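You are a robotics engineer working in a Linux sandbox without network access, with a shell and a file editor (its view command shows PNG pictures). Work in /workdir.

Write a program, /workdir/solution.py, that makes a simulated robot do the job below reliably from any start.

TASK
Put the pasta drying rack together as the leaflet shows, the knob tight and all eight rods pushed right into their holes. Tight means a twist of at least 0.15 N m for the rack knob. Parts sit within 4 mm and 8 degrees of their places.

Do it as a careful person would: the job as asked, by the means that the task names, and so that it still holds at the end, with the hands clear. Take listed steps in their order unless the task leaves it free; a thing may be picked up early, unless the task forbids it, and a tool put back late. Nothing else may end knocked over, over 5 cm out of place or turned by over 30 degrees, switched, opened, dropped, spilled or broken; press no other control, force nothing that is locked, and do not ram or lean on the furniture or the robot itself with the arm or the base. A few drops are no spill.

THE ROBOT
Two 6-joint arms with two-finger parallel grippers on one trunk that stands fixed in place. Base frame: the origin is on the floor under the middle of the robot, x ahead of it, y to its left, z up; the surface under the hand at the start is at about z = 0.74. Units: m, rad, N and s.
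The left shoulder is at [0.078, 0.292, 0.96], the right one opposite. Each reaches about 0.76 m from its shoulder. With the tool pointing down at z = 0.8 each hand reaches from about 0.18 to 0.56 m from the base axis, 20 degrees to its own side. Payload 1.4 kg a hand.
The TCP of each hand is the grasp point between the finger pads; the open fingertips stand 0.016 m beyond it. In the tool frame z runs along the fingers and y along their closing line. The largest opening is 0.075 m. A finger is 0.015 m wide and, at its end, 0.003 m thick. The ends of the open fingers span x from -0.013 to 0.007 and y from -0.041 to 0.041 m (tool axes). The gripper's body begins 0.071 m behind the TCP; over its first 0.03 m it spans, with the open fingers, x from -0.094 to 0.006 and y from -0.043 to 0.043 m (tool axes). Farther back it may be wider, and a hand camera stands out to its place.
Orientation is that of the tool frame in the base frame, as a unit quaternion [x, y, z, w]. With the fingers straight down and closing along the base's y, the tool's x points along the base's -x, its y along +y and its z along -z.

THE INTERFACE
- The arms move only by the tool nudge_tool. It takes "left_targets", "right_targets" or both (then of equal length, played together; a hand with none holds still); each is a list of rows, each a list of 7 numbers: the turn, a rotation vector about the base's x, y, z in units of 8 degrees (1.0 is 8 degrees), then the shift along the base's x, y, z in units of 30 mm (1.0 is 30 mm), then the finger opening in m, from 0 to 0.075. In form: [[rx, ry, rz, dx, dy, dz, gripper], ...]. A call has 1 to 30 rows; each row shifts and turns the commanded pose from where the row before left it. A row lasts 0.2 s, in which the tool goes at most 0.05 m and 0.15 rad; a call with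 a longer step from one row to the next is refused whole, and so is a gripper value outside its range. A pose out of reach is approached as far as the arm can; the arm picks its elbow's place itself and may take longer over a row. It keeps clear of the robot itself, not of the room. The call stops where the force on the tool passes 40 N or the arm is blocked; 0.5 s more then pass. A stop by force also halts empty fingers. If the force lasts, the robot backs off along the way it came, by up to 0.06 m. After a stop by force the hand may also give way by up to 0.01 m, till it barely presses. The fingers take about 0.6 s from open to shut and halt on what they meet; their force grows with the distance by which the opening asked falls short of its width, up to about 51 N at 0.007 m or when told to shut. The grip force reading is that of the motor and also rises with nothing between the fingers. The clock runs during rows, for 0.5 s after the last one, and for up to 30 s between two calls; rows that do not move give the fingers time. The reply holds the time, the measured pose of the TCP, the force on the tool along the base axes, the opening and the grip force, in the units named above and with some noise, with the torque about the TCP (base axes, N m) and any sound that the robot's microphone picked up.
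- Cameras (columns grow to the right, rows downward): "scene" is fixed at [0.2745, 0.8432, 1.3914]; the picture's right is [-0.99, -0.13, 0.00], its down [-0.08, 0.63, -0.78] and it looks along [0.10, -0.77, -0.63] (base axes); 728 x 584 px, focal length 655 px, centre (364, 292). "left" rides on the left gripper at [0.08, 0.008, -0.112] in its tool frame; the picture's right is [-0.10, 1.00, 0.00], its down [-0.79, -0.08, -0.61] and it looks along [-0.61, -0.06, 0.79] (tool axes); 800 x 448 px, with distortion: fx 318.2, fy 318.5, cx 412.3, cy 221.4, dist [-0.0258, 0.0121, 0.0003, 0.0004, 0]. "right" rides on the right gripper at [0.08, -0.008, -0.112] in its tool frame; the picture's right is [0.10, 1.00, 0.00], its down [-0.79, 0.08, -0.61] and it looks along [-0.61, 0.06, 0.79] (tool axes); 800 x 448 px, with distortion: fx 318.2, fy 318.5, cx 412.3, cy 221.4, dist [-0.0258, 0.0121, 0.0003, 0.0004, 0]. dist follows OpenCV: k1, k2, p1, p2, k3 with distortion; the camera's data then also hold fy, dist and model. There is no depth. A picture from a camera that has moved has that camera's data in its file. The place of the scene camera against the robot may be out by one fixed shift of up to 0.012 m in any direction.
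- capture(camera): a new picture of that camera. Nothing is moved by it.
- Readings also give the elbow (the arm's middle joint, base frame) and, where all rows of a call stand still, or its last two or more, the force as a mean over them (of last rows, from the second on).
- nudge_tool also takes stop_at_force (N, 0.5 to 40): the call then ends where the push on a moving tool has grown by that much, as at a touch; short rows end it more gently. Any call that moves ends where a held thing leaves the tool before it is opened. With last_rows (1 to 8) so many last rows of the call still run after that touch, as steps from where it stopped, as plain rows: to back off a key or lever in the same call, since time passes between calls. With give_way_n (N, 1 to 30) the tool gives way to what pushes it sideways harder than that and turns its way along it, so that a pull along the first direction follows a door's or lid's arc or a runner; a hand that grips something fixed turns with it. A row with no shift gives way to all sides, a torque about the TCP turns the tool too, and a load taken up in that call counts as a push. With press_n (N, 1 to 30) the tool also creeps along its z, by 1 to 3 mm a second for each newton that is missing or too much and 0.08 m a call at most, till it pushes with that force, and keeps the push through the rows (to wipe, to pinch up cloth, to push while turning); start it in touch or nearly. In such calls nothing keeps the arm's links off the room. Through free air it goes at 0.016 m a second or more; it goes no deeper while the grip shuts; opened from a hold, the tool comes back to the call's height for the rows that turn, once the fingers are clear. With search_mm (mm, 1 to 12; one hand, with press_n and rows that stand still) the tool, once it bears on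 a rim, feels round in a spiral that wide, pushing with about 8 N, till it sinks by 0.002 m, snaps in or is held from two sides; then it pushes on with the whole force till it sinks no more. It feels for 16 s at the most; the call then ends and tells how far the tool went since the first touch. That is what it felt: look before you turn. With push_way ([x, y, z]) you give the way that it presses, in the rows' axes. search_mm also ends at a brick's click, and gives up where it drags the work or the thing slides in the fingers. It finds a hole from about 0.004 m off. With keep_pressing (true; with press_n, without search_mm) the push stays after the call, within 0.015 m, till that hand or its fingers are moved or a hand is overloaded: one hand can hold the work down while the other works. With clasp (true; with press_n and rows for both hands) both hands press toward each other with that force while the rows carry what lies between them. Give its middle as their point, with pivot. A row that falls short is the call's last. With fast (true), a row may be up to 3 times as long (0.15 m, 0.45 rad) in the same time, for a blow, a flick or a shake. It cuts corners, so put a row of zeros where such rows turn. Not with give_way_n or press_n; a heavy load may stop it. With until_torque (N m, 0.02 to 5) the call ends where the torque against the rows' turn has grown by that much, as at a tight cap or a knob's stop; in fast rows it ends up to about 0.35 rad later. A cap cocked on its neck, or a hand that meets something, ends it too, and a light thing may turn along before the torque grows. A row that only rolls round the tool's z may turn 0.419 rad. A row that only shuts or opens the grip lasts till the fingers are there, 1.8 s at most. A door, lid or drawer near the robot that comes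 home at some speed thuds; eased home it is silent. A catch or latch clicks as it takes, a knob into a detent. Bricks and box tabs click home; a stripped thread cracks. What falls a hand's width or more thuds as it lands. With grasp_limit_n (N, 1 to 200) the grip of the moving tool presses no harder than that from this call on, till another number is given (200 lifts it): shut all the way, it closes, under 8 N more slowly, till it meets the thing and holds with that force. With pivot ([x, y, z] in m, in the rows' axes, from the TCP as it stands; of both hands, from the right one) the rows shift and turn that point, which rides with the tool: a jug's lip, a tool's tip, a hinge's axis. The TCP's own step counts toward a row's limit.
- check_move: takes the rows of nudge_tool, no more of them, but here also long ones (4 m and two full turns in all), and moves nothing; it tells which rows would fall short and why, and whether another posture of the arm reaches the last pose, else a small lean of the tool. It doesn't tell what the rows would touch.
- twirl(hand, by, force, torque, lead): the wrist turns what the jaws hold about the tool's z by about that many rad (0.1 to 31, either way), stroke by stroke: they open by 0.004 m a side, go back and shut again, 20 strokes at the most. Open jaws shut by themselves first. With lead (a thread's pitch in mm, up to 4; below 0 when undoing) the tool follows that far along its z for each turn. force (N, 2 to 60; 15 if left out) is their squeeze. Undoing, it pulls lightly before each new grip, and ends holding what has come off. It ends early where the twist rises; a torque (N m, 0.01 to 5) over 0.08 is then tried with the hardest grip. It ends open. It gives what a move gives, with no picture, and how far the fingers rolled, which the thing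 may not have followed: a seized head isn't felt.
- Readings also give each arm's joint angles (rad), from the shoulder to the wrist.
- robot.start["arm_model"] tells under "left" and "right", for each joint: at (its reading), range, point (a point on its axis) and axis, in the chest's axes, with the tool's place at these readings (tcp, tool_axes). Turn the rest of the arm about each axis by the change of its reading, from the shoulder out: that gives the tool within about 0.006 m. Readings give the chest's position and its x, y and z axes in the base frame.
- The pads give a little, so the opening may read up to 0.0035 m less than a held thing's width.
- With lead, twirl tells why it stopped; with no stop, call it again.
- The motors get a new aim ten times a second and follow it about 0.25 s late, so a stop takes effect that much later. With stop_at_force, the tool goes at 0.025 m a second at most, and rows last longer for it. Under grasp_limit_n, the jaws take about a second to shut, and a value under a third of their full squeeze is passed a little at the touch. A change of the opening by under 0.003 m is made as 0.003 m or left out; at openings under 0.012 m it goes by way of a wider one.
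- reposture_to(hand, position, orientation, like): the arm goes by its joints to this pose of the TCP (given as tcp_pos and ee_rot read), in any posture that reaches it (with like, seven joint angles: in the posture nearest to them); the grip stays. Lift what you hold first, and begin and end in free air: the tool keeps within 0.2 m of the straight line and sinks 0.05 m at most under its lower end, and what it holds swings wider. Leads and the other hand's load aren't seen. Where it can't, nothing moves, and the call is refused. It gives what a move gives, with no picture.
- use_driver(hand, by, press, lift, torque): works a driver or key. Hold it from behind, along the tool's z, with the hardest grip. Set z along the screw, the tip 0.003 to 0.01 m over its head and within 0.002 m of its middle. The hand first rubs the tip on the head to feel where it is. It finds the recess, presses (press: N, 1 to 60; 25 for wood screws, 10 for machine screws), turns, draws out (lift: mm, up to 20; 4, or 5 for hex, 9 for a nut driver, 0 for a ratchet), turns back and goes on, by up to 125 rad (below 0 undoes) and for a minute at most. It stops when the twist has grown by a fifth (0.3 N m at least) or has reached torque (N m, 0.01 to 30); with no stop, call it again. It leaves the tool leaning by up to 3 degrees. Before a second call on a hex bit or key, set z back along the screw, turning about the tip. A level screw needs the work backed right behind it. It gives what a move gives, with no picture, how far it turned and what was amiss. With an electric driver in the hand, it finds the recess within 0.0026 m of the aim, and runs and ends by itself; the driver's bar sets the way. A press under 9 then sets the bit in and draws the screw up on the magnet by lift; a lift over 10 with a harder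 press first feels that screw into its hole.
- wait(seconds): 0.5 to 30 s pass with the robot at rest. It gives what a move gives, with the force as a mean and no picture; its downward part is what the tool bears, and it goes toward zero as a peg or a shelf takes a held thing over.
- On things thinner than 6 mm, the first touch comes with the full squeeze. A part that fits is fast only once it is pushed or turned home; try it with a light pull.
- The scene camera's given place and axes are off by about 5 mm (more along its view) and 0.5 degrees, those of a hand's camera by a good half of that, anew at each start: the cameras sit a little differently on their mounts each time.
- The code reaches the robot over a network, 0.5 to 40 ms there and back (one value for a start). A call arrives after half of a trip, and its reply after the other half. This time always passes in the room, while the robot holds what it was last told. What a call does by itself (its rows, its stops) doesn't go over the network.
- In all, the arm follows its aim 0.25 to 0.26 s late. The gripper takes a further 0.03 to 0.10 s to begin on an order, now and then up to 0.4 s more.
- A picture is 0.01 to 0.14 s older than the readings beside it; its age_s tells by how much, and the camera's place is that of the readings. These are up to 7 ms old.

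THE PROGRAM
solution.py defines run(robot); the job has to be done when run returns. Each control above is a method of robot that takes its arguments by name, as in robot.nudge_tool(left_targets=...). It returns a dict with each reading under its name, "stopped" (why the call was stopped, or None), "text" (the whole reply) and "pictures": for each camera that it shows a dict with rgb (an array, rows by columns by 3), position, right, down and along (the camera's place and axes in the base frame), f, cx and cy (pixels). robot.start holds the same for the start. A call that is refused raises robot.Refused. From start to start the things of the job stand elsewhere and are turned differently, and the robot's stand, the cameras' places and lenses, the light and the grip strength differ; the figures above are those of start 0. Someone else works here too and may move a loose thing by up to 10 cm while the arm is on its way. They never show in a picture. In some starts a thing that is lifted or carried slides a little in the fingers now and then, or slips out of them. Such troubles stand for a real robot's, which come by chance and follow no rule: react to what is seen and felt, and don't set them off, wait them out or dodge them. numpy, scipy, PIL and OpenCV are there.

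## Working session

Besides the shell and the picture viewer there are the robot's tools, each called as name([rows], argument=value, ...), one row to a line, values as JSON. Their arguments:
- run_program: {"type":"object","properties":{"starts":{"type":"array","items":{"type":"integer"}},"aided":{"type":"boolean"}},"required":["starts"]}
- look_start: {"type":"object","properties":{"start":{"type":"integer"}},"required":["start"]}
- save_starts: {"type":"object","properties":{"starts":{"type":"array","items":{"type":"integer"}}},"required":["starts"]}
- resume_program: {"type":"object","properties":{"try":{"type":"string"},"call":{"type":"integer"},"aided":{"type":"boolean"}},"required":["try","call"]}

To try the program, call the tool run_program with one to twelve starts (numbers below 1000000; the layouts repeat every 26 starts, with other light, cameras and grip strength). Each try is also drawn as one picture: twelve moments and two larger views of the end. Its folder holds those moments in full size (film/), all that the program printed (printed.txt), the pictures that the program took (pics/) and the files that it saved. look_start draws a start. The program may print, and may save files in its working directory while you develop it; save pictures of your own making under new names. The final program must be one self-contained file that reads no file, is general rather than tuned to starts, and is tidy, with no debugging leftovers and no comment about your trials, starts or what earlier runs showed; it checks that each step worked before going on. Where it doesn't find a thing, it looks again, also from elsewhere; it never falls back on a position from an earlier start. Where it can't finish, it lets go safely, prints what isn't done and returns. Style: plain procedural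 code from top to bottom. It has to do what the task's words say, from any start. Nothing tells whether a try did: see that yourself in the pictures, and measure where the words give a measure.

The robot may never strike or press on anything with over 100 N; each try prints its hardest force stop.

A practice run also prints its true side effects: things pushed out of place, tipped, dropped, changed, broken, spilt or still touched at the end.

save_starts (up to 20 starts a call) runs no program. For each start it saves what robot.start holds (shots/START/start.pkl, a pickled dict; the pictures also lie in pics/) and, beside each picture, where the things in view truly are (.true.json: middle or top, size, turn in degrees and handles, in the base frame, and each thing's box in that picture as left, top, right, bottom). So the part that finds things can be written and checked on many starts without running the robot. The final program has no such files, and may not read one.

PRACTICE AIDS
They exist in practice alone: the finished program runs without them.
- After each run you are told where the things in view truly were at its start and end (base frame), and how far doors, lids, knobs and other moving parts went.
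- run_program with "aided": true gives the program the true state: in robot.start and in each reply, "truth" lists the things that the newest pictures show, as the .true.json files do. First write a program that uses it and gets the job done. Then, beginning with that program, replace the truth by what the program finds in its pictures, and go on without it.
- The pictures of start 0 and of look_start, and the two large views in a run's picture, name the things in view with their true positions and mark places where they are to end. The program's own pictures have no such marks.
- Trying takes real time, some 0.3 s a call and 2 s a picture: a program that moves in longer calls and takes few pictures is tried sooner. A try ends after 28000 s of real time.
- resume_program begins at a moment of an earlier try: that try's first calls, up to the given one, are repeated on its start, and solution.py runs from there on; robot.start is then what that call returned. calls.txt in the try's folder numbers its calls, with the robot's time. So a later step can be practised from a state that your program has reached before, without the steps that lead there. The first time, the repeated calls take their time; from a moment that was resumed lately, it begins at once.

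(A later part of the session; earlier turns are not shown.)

```bash
cd /workdir; cat src/looking.py; cat tmp/slit2.py; cat tmp/kn.py; cat tmp/lib.py
```

```text
# ---------------------------------------------------------------- looking

OVERVIEWS = [(0.30, 0.23, 1.0, -8, 4), (0.40, 0.24, 0.98, -45, 12), (0.36, 0.30, 0.96, 22, 6), (0.44, 0.14, 0.99, -25, 22),
             (0.29, 0.15, 0.95, -55, -4), (0.33, 0.40, 0.96, -15, -2)]
AGREES, ABSENT = 0.62, 0.35


def picture(camera):
    return develop(WORLD["robot"].capture(camera=camera)["pictures"][camera], camera)


def overview_pose(hand, index):
    x, y, z, heading, lean = OVERVIEWS[index]
    return pose([x, y * SIDE[hand], z], tool_axes(np.radians(heading) * SIDE[hand], np.radians(lean)))


def search_missing(pic, fallen=False):
    """Enters the parts that are not known and that this picture shows."""
    before = known()
    if len(WORLD["rests"]) < 2:
        search_rests(pic)
    search(pic, [name for name in missing() if name not in RODS], fallen)
    for rod in [name for name in missing() if name in RODS and len(WORLD["rests"]) == 2]:
        search(pic, [rod], fallen, 0.8)
    if len(known()) > len(before):
        measure(pic, [name for name in known() if name not in before])


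def tell_bars_apart(pic, evidence):
    """From straight above the two bars look alike; slanting views show which has its notch upward.

    Adds this picture's to the evidence that they are named rightly, and swaps them where it falls below zero."""
    if LOWER in THINGS and UPPER in THINGS:
        places, poses = {name: THINGS.pop(name) for name in (LOWER, UPPER)}, {}
        for name, other in ((LOWER, UPPER), (UPPER, LOWER)):
            scores = [try_place(pic, bar, places[name]["T"], [0.002, 0.002, 0.001, 0.005, 0.005, 0.01])[0] for bar in (name, other)]
            evidence += (scores[0] - scores[1]) * (max(scores) > 0.7)
            poses[other] = places[name]["T"]
        THINGS.update(places)
        if evidence < 0:
            for name, T in poses.items():
                enter(name, T)
    return abs(evidence)


def survey():
    """Finds the table, the leaflet and all parts, and learns how the arms and cameras truly stand."""
    pic = develop(WORLD["robot"].start["pictures"]["scene"], "scene")
    leaflets, edges, evidence = [find_leaflet(pic)], [find_table_edge(pic)], 0.0
    WORLD["leaflet"] = leaflets[0][1]
    search_missing(pic)
    for index in range(len(OVERVIEWS)):
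        for hand in SIDE:
            if index > 2:
                travel(OTHER[hand], overview_pose(OTHER[hand], 0))
            travel(hand, overview_pose(hand, index))
            pic = picture(hand)
            aim_camera(pic, known())
            if sum(score > 0.75 for score in measure(pic, known()).values()) >= 2:
                search_missing(pic)
                evidence = tell_bars_apart(pic, evidence)
        pic = picture("scene")
        measure(pic, known())
        search_missing(pic)
        if index < 2:
            leaflets.append(find_leaflet(pic))
            edges.append(find_table_edge(pic))
            WORLD["leaflet"] = max(leaflets, key=lambda found: found[0])[1]
        if index >= 1 and not missing():
            break
    if missing():
        raise Setback("not found: %s" % ", ".join(missing()))
    for rest, rods in zip(WORLD["rests"], (RODS[:4], RODS[4:])):
        rest[:2, 3] = np.mean([where(rod)[:2, 3] for rod in rods], 0)
    places = np.array([where(name)[:3, 3] for name in known()])
    WORLD["table"] = min(max(edges)[1], places[:, 0].min()), places[:, 1].min() - 0.06, places[:, 1].max() + 0.06


def compare(pic, names, others=3):
    """Measures the named things in a picture, with a few near them that steady the camera's pose; returns how well they agree."""
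    eye = camera_state(pic)[0][:3, 3]
    rest = sorted(view_of(pic, [name for name in known() if name not in names]), key=lambda name: np.linalg.norm(where(name)[:3, 3] - eye))
    scores = measure(pic, list(names) + rest[:others], AGREES)
    return [scores.get(name, 0.0) for name in names]


def look(camera, names):
    return compare(picture(camera), names)


def viewing_pose(hand, point, heading, lean, distance, angle):
    """The tool's pose from which its camera sees a point at a distance, so many degrees off the fingers' direction."""
    R = tool_axes(heading, np.radians(lean))
    sight = np.array([-np.sin(np.radians(angle)), 0, np.cos(np.radians(angle))])
    return pose(point - R @ (ARMS[hand]["mount"][:3, 3] + distance * sight), R)


def seen_from(hand, q, names, point):
    """How much of the named things' edges near a point the hand's camera would see from these joint angles."""
    now, ARMS[hand]["q"] = ARMS[hand]["q"], readings_for(hand, q)
    views = view_of(dict(WORLD["robot"].start["pictures"][hand], camera=hand), names)
    ARMS[hand]["q"] = now
    return [views[name]["weight"] @ np.exp(-np.linalg.norm(apply(where(name), views[name]["X"]) - point, axis=1) / 0.08)
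            if name in views else 0.0 for name in names]


def watch(hand, names, point, coming=(), anew=False):
    """Takes a hand to where its camera has a good view of the named things near a point, across the other camera's view or, anew, its own.

    The other arm may yet go to the joint angles in coming."""
    tilts = (25, 40, 55) if point[2] < TABLE + 0.1 else (55, 70)
    views = list(product((0, 25, -25, 50, -50, 75, -75), tilts, (0.2, 0.24, 0.3, 0.38)))
    poses = np.array([viewing_pose(hand, point, bearing(hand, point) + np.radians(swing), lean, distance, 17) for swing, lean, distance in views])
    Q, room = joints_for(hand, poses)
    gap = gaps(hand, Q, OPEN, obstacles(carried(hand)), load_balls(hand), [true_joints(OTHER[hand]), *coming])
    other_sight = unit(camera_state({"camera": hand if anew else OTHER[hand]})[0][:3, 3] - point)
    options = []
    for i in np.flatnonzero((room > 0.08) & (gap > 0.02)):
        repeat = abs(unit(apply(poses[i], ARMS[hand]["mount"][:3, 3]) - point) @ other_sight)
        options.append((4 * views[i][2] + (5 if anew else 1.5) * repeat + 0.25 * np.abs(Q[i] - ARMS[hand]["q"]).max(), i))
    if not options:
        raise Setback("the %s hand finds no place to look from" % hand)
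    best = min((cost - np.log(np.add(seen_from(hand, Q[i], names, point), 1)).sum(), i) for cost, i in sorted(options)[:25])[1]
    ARMS[hand]["opening"] = ARMS[hand]["opening"] if carried(hand) else OPEN
    travel(hand, poses[best])
exec(open('/workdir/tmp/slit.py').read().split("def tile")[0])
def upper_arc(pic, T, radius):
    X = apply(pose(R=rz(yaw)), ...) if 0 else None
def find_arc(pic, centre, axis, radius, inside, outside):
    side = unit(np.cross(axis, UP)); a = np.linspace(-1.75, 1.75, 21)[:, None]
    out = np.cos(a) * np.cross(side, axis) + np.sin(a) * side
    C = inv(camera_state(pic)[0])
    inner, outer = (project(pic, apply(C, centre + (radius + d) * out)) for d in (-0.0009, 0.0009))
    shifts = np.mgrid[-7:7.1:0.25, -7:7.1:0.25].reshape(2, -1).T
    merit = (lookup(inside, inner + shifts[:, None]) * lookup(outside, outer + shifts[:, None])).mean(1)
    w = np.maximum(merit - 0.75 * merit.max(), 0) + 1e-12
    mean = w @ shifts / w.sum()
    return merit.max(), mean, np.cov(shifts.T, aweights=w, bias=True), (inner + outer) / 2
def maps(pic, hole, mouth):
    colour = pic["maps"]["loose " + SHAPES[hole[0]]["colour"]]
    light = np.log(pic["smooth"] + 4).mean(2)
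    face = project(pic, apply(inv(camera_state(pic)[0]) @ mouth, ring(0.009, 0, count=24)))[None]
    w = lookup(colour, face)[0] + 1e-6
    level = w @ lookup(light, face)[0] / w.sum()
    dark = ramp(light - level, -0.25, -0.85).astype(np.float32)
    wood = (pic["maps"]["loose wood"] * ramp(light - level, -0.1, 0.5)).astype(np.float32)
    return wood, dark, colour * (1 - dark)
def tile(run,call,sc=4,R=30,draw=True):
    load_ck('/workdir/runs/%s/ck/%03d_m.pkl'%(run,call))
    pic=pic_of(run,call); hand=pic['camera']
    if not carried(hand): return None
    rod=carried(hand)[0]; hole=WORLD['pair'][hand]
    compare(pic,[rod,hole[0],POST])
    C=inv(camera_state(pic)[0]); mouth=hole_pose(hole,0)@pose([0,0,ROD_HALF])
    wood,dark,hub=maps(pic,hole,mouth)
    T=where(rod); ax=T[:3,2]
    r1=find_arc(pic,T[:3,3]+(ROD_HALF-0.0016)*ax,ax,0.005,wood,np.minimum(dark+hub,1))
    r2=find_arc(pic,mouth[:3,3]+0.001*mouth[:3,2],mouth[:3,2],0.0052,dark,hub)
    print(run,call,hand[0],hole[0][0],'%.0f'%(1e3*tip_in(rod,hole)[2]),'tip %.2f'%r1[0],r1[1].round(1),np.sqrt(np.diag(r1[2])).round(1),'hole %.2f'%r2[0],r2[1].round(1),np.sqrt(np.diag(r2[2])).round(1))
    if not draw: return
    c=project(pic,apply(C,mouth[:3,3])); u,v=int(c[0]),int(c[1])-8
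    def crop(im): return cv2.resize(cv2.copyMakeBorder(im,R,R,R,R,0)[v:v+2*R,u:u+2*R],None,fx=sc,fy=sc,interpolation=cv2.INTER_CUBIC)
    im=crop(pic['rgb']); im2=crop((255*np.dstack([hub,wood,dark])).astype(np.uint8))
    for r,col in ((r1,(0,0,255)),(r2,(0,255,255))):
        for a,b in (r[3]+r[1])[::2]:
            cv2.circle(im,(int(round(((a-u+R+.5)*sc-.5)*4)),int(round(((b-v+R+.5)*sc-.5)*4))),4,col,-1,cv2.LINE_AA,2)
    cv2.putText(im,'%s %d %s'%(run[9:],call,hand[0]),(2,12),0,0.45,(255,255,0),1)
    return np.hstack([im,im2[:,60:180]])
if __name__=='__main__':
    rows=[]
    for a in sys.argv[1:]:
        run,k=a.split(':'); P=pushes(run)[int(k)][:6]; P=P[:2]+P[3:]
        t=[tile(run,c) for c,h in P]; t=[x for x in t if x is not None]
        rows.append(np.hstack(t+[t[0]*0]*(5-len(t))))
    save('slit.png',np.vstack(rows))
exec(open('/workdir/tmp/lib.py').read())
import glob,re
cases=[('047_start28',355),('047_start28',348),('047_start51',336),('047_start26',442),('047_start50',375),('047_start49',235)]
tiles=[]
for run,call in cases:
    load_ck('/workdir/runs/%s/ck/%03d_m.pkl'%(run,call))
    pic=pic_of(run,call)
    sc,_=fit_picture(pic,[KNOB]+([GREEN] if GREEN in THINGS else []))
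    C=camera_state(pic)[0]; c=project(pic,apply(inv(C),where(KNOB)[:3,3]))
    tint=tints(pic['rgb'])-np.median(WORLD['table tint'][pic['camera']],0)
    u,v=int(c[0]),int(c[1])
    print(run,call,pic['camera'],sc,'tint',np.percentile(tint[v-12:v+12,u-12:u+12].reshape(-1,3),[5,50,95],axis=0).T.round(2).tolist(),'table',np.median(WORLD['table tint'][pic['camera']],0),WORLD['table tint'][pic['camera']][-1])
    def crop(im):
        im=cv2.copyMakeBorder(im,60,60,60,60,0)
        return cv2.resize(im[v:v+120,u:u+120],None,fx=2.5,fy=2.5,interpolation=cv2.INTER_NEAREST)
    tiles.append(np.vstack([crop(pic['rgb']),crop(np.dstack([(255*pic['maps']['loose brown']).astype(np.uint8)]*3))]))
save('kn.png',np.hstack(tiles))
import pickle,json,time,sys,types
for f in ('head','kin','shapes','vision','belief','finding','motion','looking','handling','task'): exec(compile(open(f'/workdir/src/{f}.py').read(),f,'exec'))
np.set_printoptions(precision=3,suppress=True,linewidth=200)
def true_pose(t):
    y=np.radians(t['yaw'])
    if t['name']=='rack post': R=rz(y)@rx(-np.pi/2)
    elif t['name']=='drying rod': R=rz(y)@ry(np.pi/2)
    else: R=rz(y)
    return pose(t['centre'],R)
def draw(pic,Ss,sc=1):
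    im=cv2.resize(pic['rgb'],None,fx=sc,fy=sc,interpolation=cv2.INTER_CUBIC)
    for S in Ss:
        for i,(u,v) in enumerate(S['uv']):
            cv2.circle(im,(int(round(((u+.5)*sc-.5)*4)),int(round(((v+.5)*sc-.5)*4))),3,(0,255,255),-1,cv2.LINE_AA,2)
    return im
def save(f,im): cv2.imwrite('/workdir/tmp/'+f,im[...,::-1])
def load_truth(s):
    st=pickle.load(open(f'/workdir/shots/{s}/start.pkl','rb'));begin(types.SimpleNamespace(start=st))
    TR={}
    for c in('scene','left','right'):
        for t in json.load(open(f'/workdir/shots/{s}/pics/000_{c}.true.json'))['things']: TR[(t['name'],tuple(t['centre']))]=t
    for t in TR.values():
        if t['name'] in SHAPES: enter(t['name'],true_pose(t))
    for side in (1,-1):
        rods=[t for t in TR.values() if t['name']=='drying rod' and t['centre'][1]*side>0]
        assert len(rods)==4
        rest=pose([*np.mean([t['centre'] for t in rods],0)[:2],TABLE],rz(np.radians(rods[0]['yaw'])))
        for rod,o in zip(RODS[4*len(WORLD['rests']):],ROD_ROW): enter(rod,rest@pose([0,o,ROD_ON_REST],ry(np.pi/2)))
        WORLD['rests'].append(rest)
    return st,TR
def load_ck(path):
    arms,things,world,start=pickle.load(open(path,'rb'))
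    ARMS.update(arms);THINGS.clear();THINGS.update(things);WORLD.update(world);WORLD['robot']=types.SimpleNamespace(start=start)
def load_pic(f):
    p=json.load(open(f+'.json')); p['rgb']=cv2.imread(f+'.png')[...,::-1].copy()
    return develop(p,f.split('_')[-1])
def free_fit(p,camera,C0=None,doubt=(.006,.02)):
    """true camera pose for a picture with things fixed"""
    saved=snapshot(); P=WORLD['P']; 
    if C0 is not None:
        M=inv(ARMS[camera]['mount'])@inv(tool_pose(camera))@C0
        e=ARMS[camera]['errors'].copy(); e[MOUNT]=np.concatenate([M[:3,3],turn_vector(M)]); ARMS[camera]['errors']=e
    pic=develop(p,camera); i=np.arange(SIZE)[SLOT[camera]][MOUNT]
    for k in range(2):
        WORLD['P']=np.zeros((SIZE,SIZE)); WORLD['P'][i,i]=np.array([doubt[0]]*3+[doubt[1]]*3)**2
        sc,_=fit_picture(pic,[n for n in THINGS if n in SHAPES and n not in RODS])
    C=camera_state(pic)[0]; restore(saved); WORLD['P']=P
    return C,sc
def pic_of(run,call):
    import glob
    caps=[int(l.split()[0]) for l in open('/workdir/runs/%s/calls.txt'%run) if l.strip().endswith('capture')]
    files=[f for f in sorted(glob.glob('/workdir/runs/%s/pics/*.png'%run),key=lambda f:int(f.split('/')[-1].split('_')[0])) if '/000_' not in f]
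    return load_pic(files[caps.index(call)-len(caps)][:-4])
```

```bash
cd /workdir; cat src/dev.py; cat tmp/ed.py; cat tmp/slit.py; cat tmp/att.py
```

```text
# ================================================================ development only
import pickle, time, os, sys, json, traceback
np.set_printoptions(precision=2, suppress=True, linewidth=200)
DEV = {"calls": 0, "t": 0.0, "pics": 0, "log": None, "t0": time.time()}
SHORT = {LOWER: "LO", UPPER: "UP", POST: "PO", RED: "RE", SPACER: "SP", GREEN: "GR", KNOB: "KN", **{r: "r%d" % (i + 1) for i, r in enumerate(RODS)}}


def log(*a):
    if DEV["log"] is None:
        DEV["log"] = open("log.txt", "w")
    DEV["log"].write("[%d %.0fs|%.0f] " % (DEV["calls"], DEV["t"], time.time() - DEV["t0"]) + " ".join(map(str, a)) + "\n"); DEV["log"].flush()


_print = print
def print(*a):
    log("PRINT", *a); _print("[%d]" % DEV["calls"], *a)
    if sys.exc_info()[0]: log("AT", " < ".join(f.name for f in traceback.extract_tb(sys.exc_info()[2])[::-1] if f.name != "g"))


def show(T):
    return "%s %s" % ((T[:3, 3] * 1e3).round(1), np.degrees(turn_vector(T)).round(1))


class Counted:
    def __init__(self, robot):
        self.robot, self.start, self.Refused = robot, robot.start, robot.Refused

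    def __getattr__(self, name):
        def call(**kw):
            reply = getattr(self.robot, name)(**kw)
            DEV["calls"] += 1
            DEV["t"] = reply.get("t", DEV["t"])
            DEV["reply"] = reply
            if "truth" in reply:
                DEV["truth"] = reply["truth"]
                if name == "capture":
                    open("truth.jsonl", "a").write(json.dumps([DEV["calls"], reply["truth"]]) + "\n")
            if reply.get("stopped"):
                log("STOPPED", name, reply["stopped"])
            extra = [l for l in reply["text"].split("\n") if not l.startswith(("t:", "left_", "right_", "chest", "left joints", "right joints"))]
            if extra and name != "capture":
                log("TEXT", name, " | ".join(extra)[:400])
            return reply
        return call


def overlay(pic, names, tag):
    im = cv2.resize(pic["rgb"], None, fx=1.5, fy=1.5, interpolation=cv2.INTER_CUBIC)
    for S in view_of(pic, names).values():
        for u, v in S["uv"]:
            cv2.circle(im, (int(round((u * 1.5 + .25) * 4)), int(round((v * 1.5 + .25) * 4))), 4, (0, 255, 255), -1, cv2.LINE_AA, 2)
    os.makedirs("ov", exist_ok=True)
    cv2.imwrite("ov/%03d_%s%s.jpg" % (DEV["calls"], pic["camera"], tag), im[..., ::-1], [cv2.IMWRITE_JPEG_QUALITY, 85])


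def checkpoint(tag=""):
    os.makedirs("ck", exist_ok=True)
    start = {"pictures": {c: {k: (v if k != "rgb" else np.zeros(v.shape[:2] + (0,))) for k, v in p.items()} for c, p in WORLD["robot"].start["pictures"].items()}}
    pickle.dump((ARMS, THINGS, {k: v for k, v in WORLD.items() if k != "robot"}, start), open("ck/%03d%s.pkl" % (DEV["calls"], tag), "wb"))


def resume(robot, path):
    arms, things, world, start = pickle.load(open(path, "rb"))
    begin(robot) if "left" in robot.start.get("pictures", {}) else None
    ARMS.update(arms); THINGS.clear(); THINGS.update(things); WORLD.update(world)
    WORLD["robot"] = robot
    robot.start = start
    DEV["calls"] = int(os.path.basename(path).split("_")[0].split(".")[0])


def held_note():
    out = []
    for hand in SIDE:
        for n in carried(hand):
            if n in SEAT and SEAT[n][0] in WORLD["rack"] and off_seat(n)[0] < 0.02:
                s = step_between(nearest_turn(n, seat(n)), where(n))
                out.append("%s %s %s" % (SHORT[n], (1e3 * s[:3]).round(1), np.degrees(s[3:]).round(1)))
            if n in RODS and hand in WORLD["pair"] and np.linalg.norm(tip_in(n, WORLD["pair"][hand])) < 0.04:
                out.append("%s %s" % (SHORT[n], (1e3 * tip_in(n, WORLD["pair"][hand])).round(1)))
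    return " ".join(out)


_measure = measure
def measure(pic, names, need=0.62):
    if not os.path.exists("ck/%03d_m.pkl" % DEV["calls"]): checkpoint("_m")
    before = {n: inv(camera_state(pic)[0]) @ where(n) for n in names}
    scores = _measure(pic, names, need)
    C = inv(camera_state(pic)[0])
    log("  see", pic["camera"], " ".join("%s %.2f/%.1f" % (SHORT[n], s, 1e3 * np.linalg.norm((C @ where(n) - before[n])[:3, 3])) for n, s in scores.items()), "|", held_note())
    overlay(pic, known(), "")
    return scores


_follow = follow
def follow(paths, free=True, pushes=None, fingers_first=False, **options):
    if time.time() - DEV["t0"] > DEV.get("limit", 3500) + 100:
        log("ABORT"); raise Abort()
    reply = _follow(paths, free, pushes, fingers_first, **options)
    if not free or held_note():
        log("  move", *["%s miss %s F%s M%.2f w%.1f" % (h, (1e3 * (tool_pose(h) - stand_pose(h) @ forward(h, Q[-1]))[:3, 3]).round(1), reply[h + "_wrist_force"], reply[h + "_moment"][2], 1e3 * ARMS[h]["width"]) for h, Q in paths.items()], "|", held_note())
    return reply


def brief(a):
    if isinstance(a, str): return SHORT.get(a, a)
    if isinstance(a, np.ndarray) and a.shape == (4, 4): return show(a)
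    if isinstance(a, (float, bool, tuple)) or isinstance(a, np.ndarray) and a.size <= 6: return str(a)
    return ""


def logged(name, after=None):
    f = globals()[name]
    def g(*a, **k):
        if not after: log(name.upper(), *map(brief, a))
        r = f(*a, **k)
        if after: log(" ", name, after(r, *a))
        return r
    globals()[name] = g


for _n in "survey pick take_hold set_down move_aside draw_in make_way fit_on tighten turn_rack push_pair retake_rod inspect get_clear join_rack forget give_up".split(): logged(_n)
logged("choose_site", lambda r: show(WORLD["site"]) + str(WORLD["table"]) + "".join("\n    %s trim %s off %s" % (h, 1e3 * ARMS[h]["errors"][TRIM], 1e3 * ARMS[h]["errors"][OFFSET]) for h in SIDE))
logged("check_knob", lambda r, h: round(r * 1e3, 1))
logged("search_in_hand", lambda r, p, n, s: (r, show(THINGS[n]["T"])))
def rod_report():
    out = []
    for hole, rod in WORLD["holes"].items():
        t = [x["centre"] for x in DEV.get("truth", []) if x["name"] == "drying rod"]
        hub = [x["centre"] for x in DEV.get("truth", []) if x["name"] == hole[0]]
        s = "%s %.1f off %.1f" % (SHORT[rod], 1e3 * tip_in(rod, hole)[2], 1e3 * np.linalg.norm((where(rod) - hole_pose(hole, HOLE_DEPTH))[:3, 3]))
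        if t and hub:
            d = np.array(min(t, key=lambda c: np.linalg.norm(c - where(rod)[:3, 3]))) - hub[0]
            s += " (true r %.1f z %.0f)" % (1e3 * np.hypot(d[0], d[1]), 1e3 * d[2])
        out.append(s)
    return " | ".join(out)
logged("check_rods", lambda r, rods: rod_report())
logged("relocate_rack", lambda r, p, poses: (r, len(poses), show(where(LOWER))))
logged("seated", lambda r, n: (SHORT[n], r, np.round(np.multiply(off_seat(n), [1e3, 1e3, 57]), 1).tolist()))
logged("enter", lambda r, n, T: SHORT[n] + " " + show(T))
logged("grip", lambda r, h, o: "%s %.1f" % (h, 1e3 * ARMS[h]["width"]))

class Abort(Exception): pass


_next_step = next_step
def next_step():
    checkpoint(); log("STEP")
    if time.time() - DEV["t0"] > DEV.get("limit", 3500) or WORLD["failures"] > DEV.get("fails", 4):
        log("ABORT"); raise Abort()
    _next_step()


def run(robot):
    robot = Counted(robot)
    try:
        DEV["t0"] = time.time()
        if RESUME: resume(robot, "/workdir/runs/" + [r for r in RESUME.replace("/workdir/runs/", "").split(",") if r.split("/")[0].split("_")[1] == os.getcwd().split("_")[-1]][0])
        else: begin(robot)
        work(robot)
        log("END"); checkpoint()
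        if "truth" in DEV: picture("scene")
    except Abort:
        if "truth" in DEV: picture("scene")
    except Exception:
        log(traceback.format_exc()); raise
import os; os.chdir('/workdir/src')
def sub(f,a,b):
    s=open(f).read(); assert a in s,(f,a); open(f,'w').write(s.replace(a,b,1))
def between(f,a,b,new):
    s=open(f).read(); i=s.index(a); j=s.index(b,i) if b else len(s); open(f,'w').write(s[:i]+new+s[j:])
exec(open('/workdir/tmp/lib.py').read())
import glob,re,os
def pushes(run):
    out=[];cur=None
    for l in open('/workdir/runs/%s/log.txt'%run):
        m=re.match(r'\[(\d+) (\d+)s\|\d+\] (.*)',l)
        if not m: continue
        c,s=int(m[1]),m[3]
        if s.startswith('PUSH_PAIR'): cur=[]; out.append(cur)
        elif s.startswith(('STEP','END','GET_CLEAR')): cur=None
        elif cur is not None and re.match(r'  see (left|right) r\d',s): 
            if not cur or cur[-1][0]!=c: cur.append((c,s.split()[1]))
    return out
def tile(run,call,sc=4,R=36,marks=True):
    load_ck('/workdir/runs/%s/ck/%03d_m.pkl'%(run,call))
    pic=pic_of(run,call); hand=pic['camera']
    if not carried(hand): return None
    rod=carried(hand)[0]; hole=WORLD['pair'][hand]
    compare(pic,[rod,hole[0],POST])
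    C=inv(camera_state(pic)[0]); mouth=hole_pose(hole,0)@pose([0,0,ROD_HALF])
    c=project(pic,apply(C,mouth[:3,3])); u,v=int(c[0]),int(c[1])-10
    im=cv2.copyMakeBorder(pic['rgb'],R,R,R,R,0)[v:v+2*R,u:u+2*R]
    im=cv2.resize(im,None,fx=sc,fy=sc,interpolation=cv2.INTER_CUBIC)
    def dots(X,col):
        for a,b in project(pic,apply(C,X)):
            cv2.circle(im,(int(round(((a-u+R+.5)*sc-.5)*4)),int(round(((b-v+R+.5)*sc-.5)*4))),4,col,-1,cv2.LINE_AA,2)
    if marks:
        dots(apply(mouth,ring(0.0062,0,count=12)),(0,255,255))
        dots(apply(where(rod),ring(0.005,ROD_HALF-0.0016,count=12)),(0,0,255))
    cv2.putText(im,'%s %d %s'%(run[9:],call,hand[0]),(2,12),0,0.45,(255,255,0),1)
    cv2.putText(im,'%s'%(1e3*tip_in(rod,hole)).round(1),(2,2*R*sc-5),0,0.45,(255,255,0),1)
    return im
if __name__=='__main__':
    rows=[]
    for a in sys.argv[1:]:
        run,k=a.split(':'); P=pushes(run)[int(k)][:6]
        t=[tile(run,c) for c,h in P]; t=[x for x in t if x is not None]
        rows.append(np.hstack(t+[t[0]*0]*(6-len(t))))
    save('slit.png',np.vstack(rows))
import sys,re,glob
for f in sys.argv[1:]:
    out=[];cur=None
    for l in open(f+'/log.txt'):
        m=re.match(r'\[(\d+) (\d+)s\|\d+\] (.*)',l)
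        if not m: continue
        c,t,s=int(m[1]),int(m[2]),m[3]
        if s.startswith(('FIT_ON','PUSH_PAIR','TIGHTEN','TURN_RACK','INSPECT')): cur=(s[:4]+s[6:9] if s[0]=='F' else s[:5],c,t)
        elif s.startswith(('STEP','END')) and cur: out.append('%s:%d'%(cur[0].replace('FIT_ ',''),c-cur[1])); cur=None
    print(f.split('/')[-1],' '.join(out))
```

```bash
cd /workdir; cat src/motion.py; sed -n 1,60p src/finding.py
```

```text
# ---------------------------------------------------------------- moving soft, rubbing joints

FRICTION = np.array([4.0, 11.0, 7.5, 5.5, 6.0, 4.7]) * 1e-3
JOINT_STEP = np.array([0.12, 0.14, 0.16, 0.14, 0.15, 0.2])
LEVER = np.array([0.55, 0.6, 0.45, 0.3, 0.2, 0.15])
MASS = {LOWER: 0.14, UPPER: 0.14, POST: 0.08, RED: 0.05, GREEN: 0.05, SPACER: 0.015, KNOB: 0.015}
AIM_LOST = np.diag([0.015] * 3 + [0.05] * 3) ** 2
ARMS_APART = 0.02
OPEN = 0.075


class Setback(Exception):
    """A step did not go as planned."""


def read_joints(reply, hand):
    """The joint readings, sharpened with the more finely given place of the TCP."""
    q = np.delete(np.array(reply[hand + "_joint angles"], float), 2)
    J = jacobian(hand, q)[:3]
    return q + J.T @ np.linalg.solve(J @ J.T + 0.06 * np.eye(3), reply[hand + "_tcp_pos"] - forward(hand, q)[:3, 3])


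def begin(robot):
    start = robot.start
    WORLD.update({"robot": robot, "P": np.zeros((SIZE, SIZE)), "table tint": {}, "rests": [], "leaflet": None, "table": (0, -1, 1), "site": None,
                  "rack": [], "tight": False, "pair": {}, "chosen": {}, "holes": {}, "home": set(), "inspected": False,
                  "failures": 0, "chance": np.random.default_rng(1)})
    THINGS.clear()
    for hand in SIDE:
        q = read_joints(start, hand)
        ARMS[hand] = {"q": q, "aim": forward(hand, q), "errors": ARM_ERRORS.copy(), "way": np.zeros(6), "load": np.zeros(6), "push": np.zeros(6),
                      "friction": FRICTION.copy(), "droop": np.zeros(6),
                      "lag doubt": np.diag(np.concatenate([0.25 * FRICTION, np.full(6, 0.002), np.full(6, 0.004)]) ** 2),
                      "width": start[hand + "_grip_width"], "opening": OPEN,
                      "mount": inv(forward(hand, q)) @ stated_pose(start["pictures"][hand])}
        WORLD["P"][SLOT[hand], SLOT[hand]] = arm_doubt(hand)
    put("scene", stated_pose(start["pictures"]["scene"]), [0.008] * 3 + [0.008] * 3)


def ask(control, **arguments):
    """Calls one of the robot's controls and takes in the readings of its reply."""
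    reply = getattr(WORLD["robot"], control)(**arguments)
    for hand in SIDE:
        note_joints(hand, read_joints(reply, hand))
        ARMS[hand]["width"] = reply[hand + "_grip_width"]
    return reply


def carried(hand):
    return [name for name in THINGS if carrier(name) == hand]


def load_torque(hand, q, push):
    """The torque on the joints from what the hand carries, and from its push on the world: a force and a moment at the TCP."""
    torque = -jacobian(hand, q).T @ push
    for name in carried(hand):
        if THINGS[name]["parent"] == hand:
            torque -= 9.81 * MASS.get(name, 0.007) * jacobian(hand, q, THINGS[name]["T"][:3, 3])[2]
    return torque


def play(aims, **options):
    """Sends each hand's commanded poses, a row each; returns the last reply."""
    count = max(len(poses) for poses in aims.values())
    rows = {}
    for hand, poses in aims.items():
        poses = [ARMS[hand]["aim"]] + poses + poses[-1:] * (count - len(poses))
        rows[hand] = [np.roll(step_between(A, B), 3) / np.repeat([np.radians(8), 0.03], 3) for A, B in zip(poses, poses[1:])]
    pieces = [int(max(max(np.linalg.norm(r[i][:3]) / 1.07, np.linalg.norm(r[i][3:]) / 1.66) for r in rows.values())) + 1 for i in range(count)]
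    rows = {hand: [[*map(float, row / n), ARMS[hand]["opening"]] for row, n in zip(rows[hand], pieces) for _ in range(n)] for hand in rows}
    for first in range(0, sum(pieces), 30):
        reply = ask("nudge_tool", **{hand + "_targets": rows[hand][first:first + 30] for hand in rows}, **options)
        if "out of reach" in reply["text"]:
            reply["stopped"] = reply["stopped"] or "an arm fell short"
        if reply["stopped"]:
            for hand in SIDE:
                lose_aim(hand)
            return reply
    for hand in aims:
        ARMS[hand]["aim"] = aims[hand][-1]
    return reply


def lose_aim(hand):
    """After the robot has set the commanded pose by itself, it is taken to lie where the tool is."""
    ARMS[hand]["aim"] = forward(hand, ARMS[hand]["q"])
    ARMS[hand]["lag doubt"][12:, 12:] += AIM_LOST


def joint_lag(hand):
    """How far each joint is commanded beyond where it is."""
    arm = ARMS[hand]
    return np.linalg.solve(jacobian(hand, true_joints(hand)), step_between(forward(hand, arm["q"]), arm["aim"]))


def pull_on(hand):
    """How far each joint is pulled towards slipping, from -1 to 1."""
    arm = ARMS[hand]
    return np.clip((joint_lag(hand) - arm["droop"] + load_torque(hand, true_joints(hand), arm["push"]) / STIFFNESS) / arm["friction"], -1, 1)


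def leading_aims(hand, Q, push):
    """Commanded poses that lead the wanted joint angles by droop, load and friction, while the push changes to a new one.

    Also gives how each joint is last pulled."""
    arm, last, pull, aims = ARMS[hand], true_joints(hand), pull_on(hand), []
    for q, reading, wrench in zip(Q, readings_for(hand, Q), np.linspace(arm["push"], push, len(Q) + 1)[1:]):
        pull = np.clip(pull + (q - last) / 0.001, -1, 1)
        lead = arm["droop"] + arm["friction"] * pull - load_torque(hand, q, wrench) / STIFFNESS
        aims.append(displaced(forward(hand, reading), jacobian(hand, q) @ lead))
        last = q
    return aims, pull


def learn_lag(hand, pull, steps):
    """Refines the joints' friction and droop, and the commanded pose itself, from where a move through free air has ended."""
    arm = ARMS[hand]
    way, P = np.abs(steps).sum(0), arm["lag doubt"]
    keep = np.repeat([1, np.exp(-way.sum()), 1], 6)
    fresh = np.concatenate([0.1 * FRICTION * min(way.sum(), 1), np.sqrt(1 - keep[6:12] ** 2) * [2, 3, 4, 4, 2, 2] * 1e-3, np.full(6, 1e-4)])
    P = P * np.outer(keep, keep) + np.diag(fresh ** 2)
    guess = keep * np.concatenate([arm["friction"], arm["droop"], np.zeros(6)])
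    used = (np.abs(pull) == 1) & (way > 0.0015)
    J = jacobian(hand, true_joints(hand))
    H, weakest = np.hstack([np.diag(pull), np.eye(6), np.linalg.inv(J)])[used], np.linalg.svd(J)[2][-1, used]
    noise = np.eye(len(H)) * (0.0013 + 0.04 * np.abs(steps[-2:]).max()) ** 2 + 0.007 ** 2 * np.outer(weakest, weakest)
    miss = (joint_lag(hand) + arm["load"] / STIFFNESS)[used] - H @ guess
    if miss @ np.linalg.solve(H @ P @ H.T + noise, miss) > 60:
        P[12:, 12:] += AIM_LOST
    gain = np.linalg.solve(H @ P @ H.T + noise, H @ P).T
    guess = guess + gain @ miss
    arm.update({"friction": np.clip(guess[:6], 0.4 * FRICTION, 2.2 * FRICTION), "droop": guess[6:12],
                "aim": displaced(arm["aim"], -guess[12:]), "lag doubt": P - gain @ H @ P})


def follow(paths, free=True, pushes=None, fingers_first=False, **options):
    """Leads each hand along rows of joint angles, at whose end it pushes as given. A stop that was not asked for is a setback."""
    starts = {hand: true_joints(hand) for hand in paths}
    pushes = pushes or dict.fromkeys(paths, np.zeros(6))
    led = {hand: leading_aims(hand, Q, pushes[hand]) for hand, Q in paths.items()}
    reply = play({hand: [ARMS[hand]["aim"]] * fingers_first + aims for hand, (aims, _) in led.items()}, **options)
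    for hand, Q in paths.items():
        push = np.zeros(6) if reply["stopped"] else pushes[hand]
        ARMS[hand].update(push=push, load=load_torque(hand, ARMS[hand]["q"], push))
        if free and not reply["stopped"]:
            learn_lag(hand, led[hand][1], np.diff([starts[hand], *Q], axis=0))
    if reply["stopped"] and not options:
        raise Setback("a move was stopped: %s" % reply["stopped"])
    return reply


def timed(hand, Q, pace=1.0):
    """Rows along a line of joint angles that start and end gently, and over which the joints' errors change slowly."""
    poses = forward(hand, Q)
    steps = np.array([step_between(A, B) for A, B in zip(poses, poses[1:])])
    effort = np.max([np.linalg.norm(steps[:, :3], axis=1) / 0.04, np.linalg.norm(steps[:, 3:], axis=1) / 0.125,
                     np.abs(np.diff(Q, axis=0) / JOINT_STEP).max(1)], 0) / pace
    effort = np.maximum(effort, np.abs(np.diff(Q - readings_for(hand, Q), axis=0)).max(1) / 0.014) + 1e-6
    along = np.concatenate([[0], np.cumsum(effort)])
    count = int(np.ceil(along[-1] + 1.4))
    steps = np.minimum(1, np.minimum(0.45 * np.arange(1, count + 1), 0.28 * np.arange(count, 0, -1)))
    return np.column_stack([np.interp(np.cumsum(steps) / steps.sum() * along[-1], along, column) for column in np.transpose(Q)])


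def reached(hand, poses):
    """The joint angles for poses of the tool."""
    Q, room = joints_for(hand, np.asarray(poses))
    if room.min() < 0.012:
        raise Setback("a pose lies out of the %s arm's reach" % hand)
    return Q


def rows_through(hand, poses, pace):
    return timed(hand, np.vstack([true_joints(hand), reached(hand, poses)]), pace)


def straight_rows(hand, T, pace):
    A = tool_pose(hand)
    step = step_between(A, T)
    count = int(np.linalg.norm(step / np.repeat([0.012, 0.08], 3))) + 1
    return rows_through(hand, [displaced(A, step * (i + 1) / count) for i in range(count)], pace)


def go_straight(hand, T, pace=0.5, free=True):
    return follow({hand: straight_rows(hand, T, pace)}, free)


def fine_step(hand, T, point, weights):
    """The joint step that best brings the tool to T, seeing that every joint that moves lands a little off, more so if it turns back.

    The point is in the tool frame; the weights turn its miss, and that of the tool's turn, into shares of what is allowed."""
    miss = weights @ step_between(tool_pose(hand) @ pose(point), T @ pose(point))
    J = weights @ jacobian(hand, true_joints(hand), point)
    best, pull = (miss @ miss, np.zeros(6)), pull_on(hand)
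    for used in list(product((False, True), repeat=6))[1:]:
        K, step = J[:, list(used)], np.zeros(6)
        step[list(used)] = np.linalg.solve(K.T @ K + 50 * np.eye(K.shape[1]), K.T @ miss)
        landing = np.multiply(used, 0.0008 + 0.08 * ARMS[hand]["friction"] * np.abs(np.sign(step) - pull))
        cost = np.sum((J @ step - miss) ** 2) + np.sum((J * landing) ** 2)
        if cost < best[0] and np.abs(step[list(used)]).min() > 0.002:
            best = (cost, step)
    return np.linalg.norm(miss), best[1]


def allowing(across, along, angle, way=UP):
    """Weights for a miss across and along a way, and for a miss in the turn."""
    return block_diag((np.eye(3) - np.outer(way, way)) / across + np.outer(way, way) / along, np.eye(3) / angle)


def settle(aims, tries=2):
    """Corrects each hand that is farther from its aim (pose, point, weights) than is allowed."""
    for _ in range(tries):
        steps = {hand: fine_step(hand, *aim) for hand, aim in aims.items()}
        paths = {hand: timed(hand, true_joints(hand) + [0 * step, step], 0.5) if miss > 12 else [true_joints(hand) + step]
                 for hand, (miss, step) in steps.items() if miss > 1 and step.any()}
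        if paths:
            follow(paths)


def grip(hand, opening):
    """Opens or shuts the fingers where they are."""
    ARMS[hand]["opening"] = opening
    play({hand: [ARMS[hand]["aim"]]})


# ---------------------------------------------------------------- keeping clear of things

def fixture_boxes():
    """The leaflet and the rods' rests, each a plate with two ridges."""
    boxes = [] if WORLD["leaflet"] is None else [(WORLD["leaflet"], np.array([0.055, 0.23, 0.16]))]
    for rest in WORLD["rests"]:
        boxes.append((rest @ pose([0, 0, 0.003]), np.array([0.06, 0.09, 0.003])))
        boxes += [(rest @ pose([x, 0, 0.01]), np.array([0.006, 0.088, 0.01])) for x in (-0.046, 0.046)]
    return boxes


def obstacles(skip=()):
    return [box for name in known() if name not in skip for box in part_boxes(name, where(name))] + fixture_boxes()


def balls_of(name, T):
    return np.column_stack([apply(T, SHAPES[name]["balls"][:, :3]), SHAPES[name]["balls"][:, 3]])


def load_balls(hand):
    return np.vstack([NO_BALLS] + [balls_of(name, inv(tool_pose(hand)) @ where(name)) for name in carried(hand)])


def arm_gaps(hand, centres, radii, other):
    """For each set of an arm's balls, the gap to the other arm at its rows of joint angles."""
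    others, sizes = arm_balls(OTHER[hand], np.asarray(other), ARMS[OTHER[hand]]["width"])
    apart = (cdist(centres.reshape(-1, 3), others.reshape(-1, 3)) - np.tile(sizes, len(others))).min(1)
    return (apart.reshape(len(centres), -1) - radii).min(1) - ARMS_APART


def gaps(hand, Q, width, boxes, extra=NO_BALLS, other=()):
    """For each set of joint angles, the least gap (up to 0.05 m) between the arm with extra balls and the table, the trunk,
    the boxes and the other arm at its rows of joint angles. The arm's bulk keeps farther off than the fingers do."""
    Q = np.asarray(Q)
    centres, radii = arm_balls(hand, Q.reshape(-1, 6), width, extra)
    radii = radii + np.where(radii > 0.0185, 0.005, 0)
    front = FINGER_BALLS + len(PALM) + len(extra) + 3
    gap = (np.minimum(box_distance(centres, boxes), centres[..., 2] - TABLE) - radii).min(1)
    gap = np.minimum(gap, (box_distance(centres[:, :front], TRUNK_BOXES) - radii[:front]).min(1))
    if len(other):
        gap = np.minimum(gap, arm_gaps(hand, centres, radii, other))
    return np.minimum(gap, 0.05).reshape(Q.shape[:-1])


def joint_line(vias):
    pieces = [np.linspace(a, b, int(np.abs(b - a) @ LEVER / 0.03) + 2)[1:] for a, b in zip(vias, vias[1:])]
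    return np.vstack([vias[0]] + pieces)


def route(hand, goal, margin=0.03):
    """A line of joint angles from where the arm is to the goal that keeps clear of everything."""
    start, chance = true_joints(hand), WORLD["chance"]
    around = max(ARMS[hand]["width"], ARMS[hand]["opening"]), obstacles(carried(hand)), load_balls(hand), [true_joints(OTHER[hand])]
    ends = gaps(hand, [start, goal], *around)
    low, high = np.minimum(LOW + [0.2, 0.2, 1.2, 0.2, 0.2, 0.2], np.minimum(start, goal)), np.maximum(HIGH - 0.2, np.maximum(start, goal))

    def shortfall(vias):
        Q = joint_line([start] + vias + [goal])
        tools = forward(hand, Q)[:, :3, 3]
        need = np.minimum(*[end - 0.002 + 0.25 * np.linalg.norm(tools - tools[i], axis=1) for i, end in ((0, ends[0]), (-1, ends[1]))])
        lack = np.minimum(need, margin) - gaps(hand, Q, *around)
        return 60 * max(lack.max(), 0) + 0.1 * np.abs(np.diff(Q, axis=0)).max(1).sum(), lack.max(), vias

    def raised(q, up, back):
        T = forward(hand, q)
        T = shifted(T, up * UP - back * unit((T[:3, 3] - arm_base(hand)) * [1, 1, 0]))
        return np.clip(solve_arm(hand, T)[0], low, high)

    best = shortfall([])
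    for attempt in range(260):
        if best[1] <= 0 and (not best[2] or attempt >= 10) or best[1] < 0.3 * margin and attempt >= 100:
            break
        if attempt < 10 or attempt % 3 == 0 or not best[2]:
            up, back = chance.uniform(0, 0.04 + 0.03 * min(attempt, 8), 2), chance.uniform(-0.02, 0.03 * min(attempt, 8), 2)
            f = chance.uniform(0, 0.4)
            vias = [raised(start + f * (goal - start), up[0], back[0]), raised(goal + f * (start - goal), up[1], back[1])]
        else:
            vias = [np.clip(q + chance.normal(0, chance.choice([0.06, 0.15, 0.4]), 6) * chance.integers(0, 2, 6), low, high) for q in best[2]]
        best = min(best, shortfall(vias), key=lambda b: b[0])
    if best[1] > 0.7 * margin:
        raise Setback("the %s arm finds no clear way" % hand)
    return joint_line([start] + best[2] + [goal])


def travel(hand, T):
    follow({hand: timed(hand, route(hand, reached(hand, T)))})


def back_off(hands, distance=0.05):
    """Draws the hands back along their fingers, as far as they can reach."""
    paths = {}
    for hand in hands:
        poses = np.array([backed(tool_pose(hand), d) for d in np.arange(distance, 0, -0.01)[::-1]])
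        poses = poses[np.minimum.accumulate(joints_for(hand, poses)[1]) > 0.012]
        paths[hand] = rows_through(hand, poses, 0.5) if len(poses) else [true_joints(hand)]
    follow(paths)


def stand_back(hand):
    T = pose([0.3, 0.42 * SIDE[hand], 1.0], tool_axes(0.2 * SIDE[hand], 0.25))
    if np.linalg.norm(tool_pose(hand)[:3, 3] - T[:3, 3]) > 0.03:
        travel(hand, T)


# ---------------------------------------------------------------- finding things on the table

CELL = 0.002
FIELD_X, FIELD_Y = np.arange(0.16, 0.92, CELL), np.arange(-0.68, 0.68, CELL)
ROD_ON_REST, ROD_ROW = 0.019, (-0.0635, -0.0212, 0.0212, 0.0635)


def lying(name):
    """The ways in which a part lies about, the usual one first: height of its middle, its turn, half length and width, and yaw symmetry."""
    if name in (LOWER, UPPER):
        return [(0.014, np.eye(3), 0.118, 0.02, np.pi)]
    if name == POST:
        return [(0.013, ry(np.pi / 2), 0.128, 0.012, 2 * np.pi)]
    if name in (RED, GREEN):
        return [(0.012, np.eye(3), HUB_HALF, HUB_HALF, np.pi / 2), (HUB_HALF, rx(np.pi / 2), HUB_HALF, 0.014, np.pi)]
    if name == SPACER:
        return [(0.017, np.eye(3), 0.015, 0.015, np.pi / 2), (0.014, ry(np.pi / 2), 0.017, 0.014, np.pi)]
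    if name == KNOB:
        return [(0.016, np.eye(3), 0.015, 0.015, 0.0), (0.0155, ry(np.pi / 2 - 0.09), 0.016, 0.015, 2 * np.pi)]
    return [(height, ry(np.pi / 2), ROD_HALF, 0.005, np.pi) for height in (ROD_ON_REST, 0.005)]


def top_view(pic, colour, height):
    """A colour map laid on a level plane; rows run along the base's x, columns along its y."""
    x, y = np.meshgrid(FIELD_X, FIELD_Y, indexing="ij")
    P = apply(inv(camera_state(pic)[0]), np.dstack([x, y, np.full_like(x, TABLE + height)]))
    uv = project(pic, P)
    return lookup(pic["maps"][colour], uv) * in_frame(pic, P, uv, 1).astype(np.float32)


def likely_places(pic, name, way, count, row=(0.0,)):
    """The places (x, y, yaw) where a patch of the part's colour and size lies, or a row of such patches side by side."""
    height, _, length, width, period = way
    image = top_view(pic, SHAPES[name]["colour"], height)
    if name in (SPACER, KNOB):
        surround = 0.7 * image + 0.5 * (1 - top_view(pic, "table", height))
    else:
        surround = image
    cells = int((np.hypot(length, max(row)) + 0.035) / CELL)
    x, y = CELL * np.mgrid[-cells:cells + 1, -cells:cells + 1]
    yaws = np.arange(0, min(period, np.pi) - 0.01, min(0.26, 0.8 * width / length + 0.02)) if period else [0.0]
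    scores = []
    for yaw in yaws:
        across = np.min([np.abs(y * np.cos(yaw) - x * np.sin(yaw) - offset) for offset in row], 0)
        beyond = np.maximum(np.abs(x * np.cos(yaw) + y * np.sin(yaw)) - length, across - width)
        inner, outer = (beyond < 0).astype(np.float32), ((beyond > 0.6 * width) & (beyond < 0.6 * width + 0.012)).astype(np.float32)
        scores.append(cv2.filter2D(image, -1, inner / inner.sum()) - cv2.filter2D(surround, -1, outer / outer.sum()))
    best, turn_index = np.max(scores, 0), np.argmax(scores, 0)
    x, y = np.meshgrid(FIELD_X, FIELD_Y, indexing="ij")
    places = []
    while len(places) < count and best.max() > 0.2:
        i, j = np.unravel_index(best.argmax(), best.shape)
        yaw, dx, dy = yaws[turn_index[i, j]], x - FIELD_X[i], y - FIELD_Y[j]
        places.append((FIELD_X[i], FIELD_Y[j], yaw))
        best[(np.abs(dx * np.cos(yaw) + dy * np.sin(yaw)) < length + 0.02) & (np.abs(dy * np.cos(yaw) - dx * np.sin(yaw)) < width + 0.012)] = 0
    return places
```

```bash
cd /workdir; python3 tmp/att.py runs/047_*; OMP_NUM_THREADS=1 python3 tmp/slit2.py 047_start50:0 047_start59:0 047_start29:0 047_start49:0
```

```text
047_start26 UP:36 PO:47 RE:24 SP:17 GR:28 KN:18 TIGHT:90 TURN_:12 TURN_:11 PUSH_:25 TURN_:5 TURN_:4 TURN_:4 TURN_:9 PUSH_:59 TURN_:12 PUSH_:25 TURN_:11 PUSH_:25 INSPE:21
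047_start27 UP:24 PO:33 RE:24 SP:27 GR:25 KN:23 TIGHT:90 TURN_:11 TURN_:11 PUSH_:25 TURN_:10 PUSH_:25 TURN_:11 PUSH_:25 TURN_:10 PUSH_:25 INSPE:6 TURN_:10 PUSH_:20 INSPE:11
047_start28 UP:27 PO:43 RE:20 SP:25 GR:28 KN:23 TIGHT:89 TURN_:5 TURN_:4 TURN_:4 TURN_:4 TURN_:4
047_start29 UP:18 PO:33 RE:16 SP:17 GR:18 KN:17 TIGHT:88 TURN_:10 PUSH_:25 TURN_:12 PUSH_:43 TURN_:10 PUSH_:22 TURN_:10 PUSH_:25 INSPE:14
047_start35 UP:19 PO:48 RE:22 SP:27 GR:18 KN:18 TIGHT:92 TURN_:12 PUSH_:25 TURN_:12 PUSH_:61 TURN_:10 PUSH_:25 TURN_:12 PUSH_:78 INSPE:7
047_start48 UP:23 PO:35 RE:23 SP:22 GR:27 KN:13 TIGHT:89 TURN_:12 PUSH_:25 TURN_:10 PUSH_:25 TURN_:10 PUSH_:25 TURN_:10 PUSH_:24 INSPE:8
047_start49 UP:20 PO:37 RE:19 SP:26 GR:20 KN:13 TIGHT:88 TURN_:12 PUSH_:25 TURN_:10 PUSH_:25 TURN_:10 PUSH_:23 TURN_:12 PUSH_:29 INSPE:5 TURN_:10 TURN_:11 PUSH_:20 INSPE:7
047_start50 UP:15 PO:33 RE:19 SP:42 GR:18 KN:17 TIGHT:90 TURN_:5 TURN_:9 PUSH_:15 PUSH_:27 PUSH_:11 PUSH_:11
047_start51 UP:14 PO:37 RE:19 SP:20 GR:24 KN:17 TIGHT:90 TURN_:5 TURN_:4 TURN_:4 TURN_:11 PUSH_:11 PUSH_:23 TURN_:12 PUSH_:25 TURN_:10 PUSH_:26 TURN_:10 PUSH_:25 INSPE:7
047_start57 UP:14 PO:43 RE:23 SP:22 GR:19 KN:18 TIGHT:88 TURN_:10 PUSH_:25 TURN_:10 PUSH_:25 TURN_:11 PUSH_:25 TURN_:11 PUSH_:25 INSPE:8
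047_start59 UP:14 PO:39 RE:31 SP:28 GR:27 KN:16 TIGHT:90 TURN_:10 PUSH_:82 PUSH_:34 TURN_:10 PUSH_:97 PUSH_:47 PUSH_:99 PUSH_:30 PUSH_:52 TURN_:11 PUSH_:26 TURN_:10 PUSH_:43 INSPE:6 TURN_:12 PUSH_:22
047_start71 UP:19 PO:43 RE:32 SP:17 GR:15 KN:16 TIGHT:88 TURN_:10 PUSH_:25 TURN_:10 PUSH_:25 TURN_:10 PUSH_:25 TURN_:10 PUSH_:25 INSPE:7
047_start50 409 l r -27 tip 0.27 [-1.2 -1.2] [0.8 0.3] hole 0.74 [ 0.5 -1. ] [0.6 0.5]
047_start50 411 r r -24 tip 0.26 [-1.2  0.5] [0.3 0.3] hole 0.60 [1.8 0.5] [0.6 0.4]
047_start50 414 r r -4 tip 0.36 [-0.1  0.6] [0.4 0.3] hole 0.68 [1.8 0.5] [0.6 0.5]
047_start50 417 l r -3 tip 0.25 [ 0.3 -2.3] [0.3 0.3] hole 0.41 [-0.1 -0.8] [0.8 0.5]
047_start50 418 r r -4 tip 0.29 [-1.2  0.4] [0.4 0.3] hole 0.29 [2.8 0.3] [1.  0.4]
047_start59 385 l r -26 tip 0.19 [-0.4 -2. ] [0.5 0.2] hole 0.48 [ 0.  -0.3] [0.5 0.5]
047_start59 387 r r -27 tip 0.51 [-0.8  0.4] [0.4 0.3] hole 0.85 [1.3 0.4] [0.5 0.5]
047_start59 390 r r -5 tip 0.55 [-0.3  0.6] [0.4 0.3] hole 0.72 [0.8 0.5] [0.8 0.5]
047_start59 393 l r -4 tip 0.23 [ 0.  -3.1] [0.4 0.3] hole 0.49 [0.1 0.4] [0.7 0.5]
047_start59 394 r r -4 tip 0.46 [-0.4  0.5] [0.4 0.3] hole 0.61 [1.5 0.5] [0.6 0.4]
047_start29 344 l r -25 tip 0.30 [0.3 0.1] [0.3 0.2] hole 0.88 [0.3 0.6] [0.6 0.5]
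047_start29 346 r r -25 tip 0.26 [ 0.1 -1.2] [0.4 0.3] hole 0.64 [1.2 0.8] [0.6 0.4]
047_start29 349 r r -6 tip 0.36 [-0.6 -0.5] [0.4 0.3] hole 0.47 [2.2 0.5] [0.7 0.4]
047_start29 352 l r -3 tip 0.12 [-0.4 -3. ] [0.8 3. ] hole 0.77 [-0.2  1.2] [0.6 0.4]
047_start29 353 r r -4 tip 0.38 [ 0.1 -0.9] [0.4 0.3] hole 0.68 [1.3 1.1] [0.6 0.4]
047_start49 385 l r -27 tip 0.24 [-0.2 -1.4] [0.5 0.2] hole 0.67 [0.5 0. ] [0.7 0.4]
047_start49 387 r r -26 tip 0.34 [-0.2 -0.1] [0.4 0.2] hole 0.78 [1.3 0.4] [0.5 0.5]
047_start49 390 r r -6 tip 0.51 [-0.3  0.8] [0.4 0.3] hole 0.75 [1.3 0.9] [0.5 0.4]
047_start49 393 l r -3 tip 0.28 [ 0.1 -2. ] [0.4 0.3] hole 0.63 [-0.5  0.2] [0.6 0.4]
047_start49 394 r r -4 tip 0.49 [-0.1  0.8] [0.4 0.3] hole 0.65 [1.1 0.4] [0.8 0.4]
```

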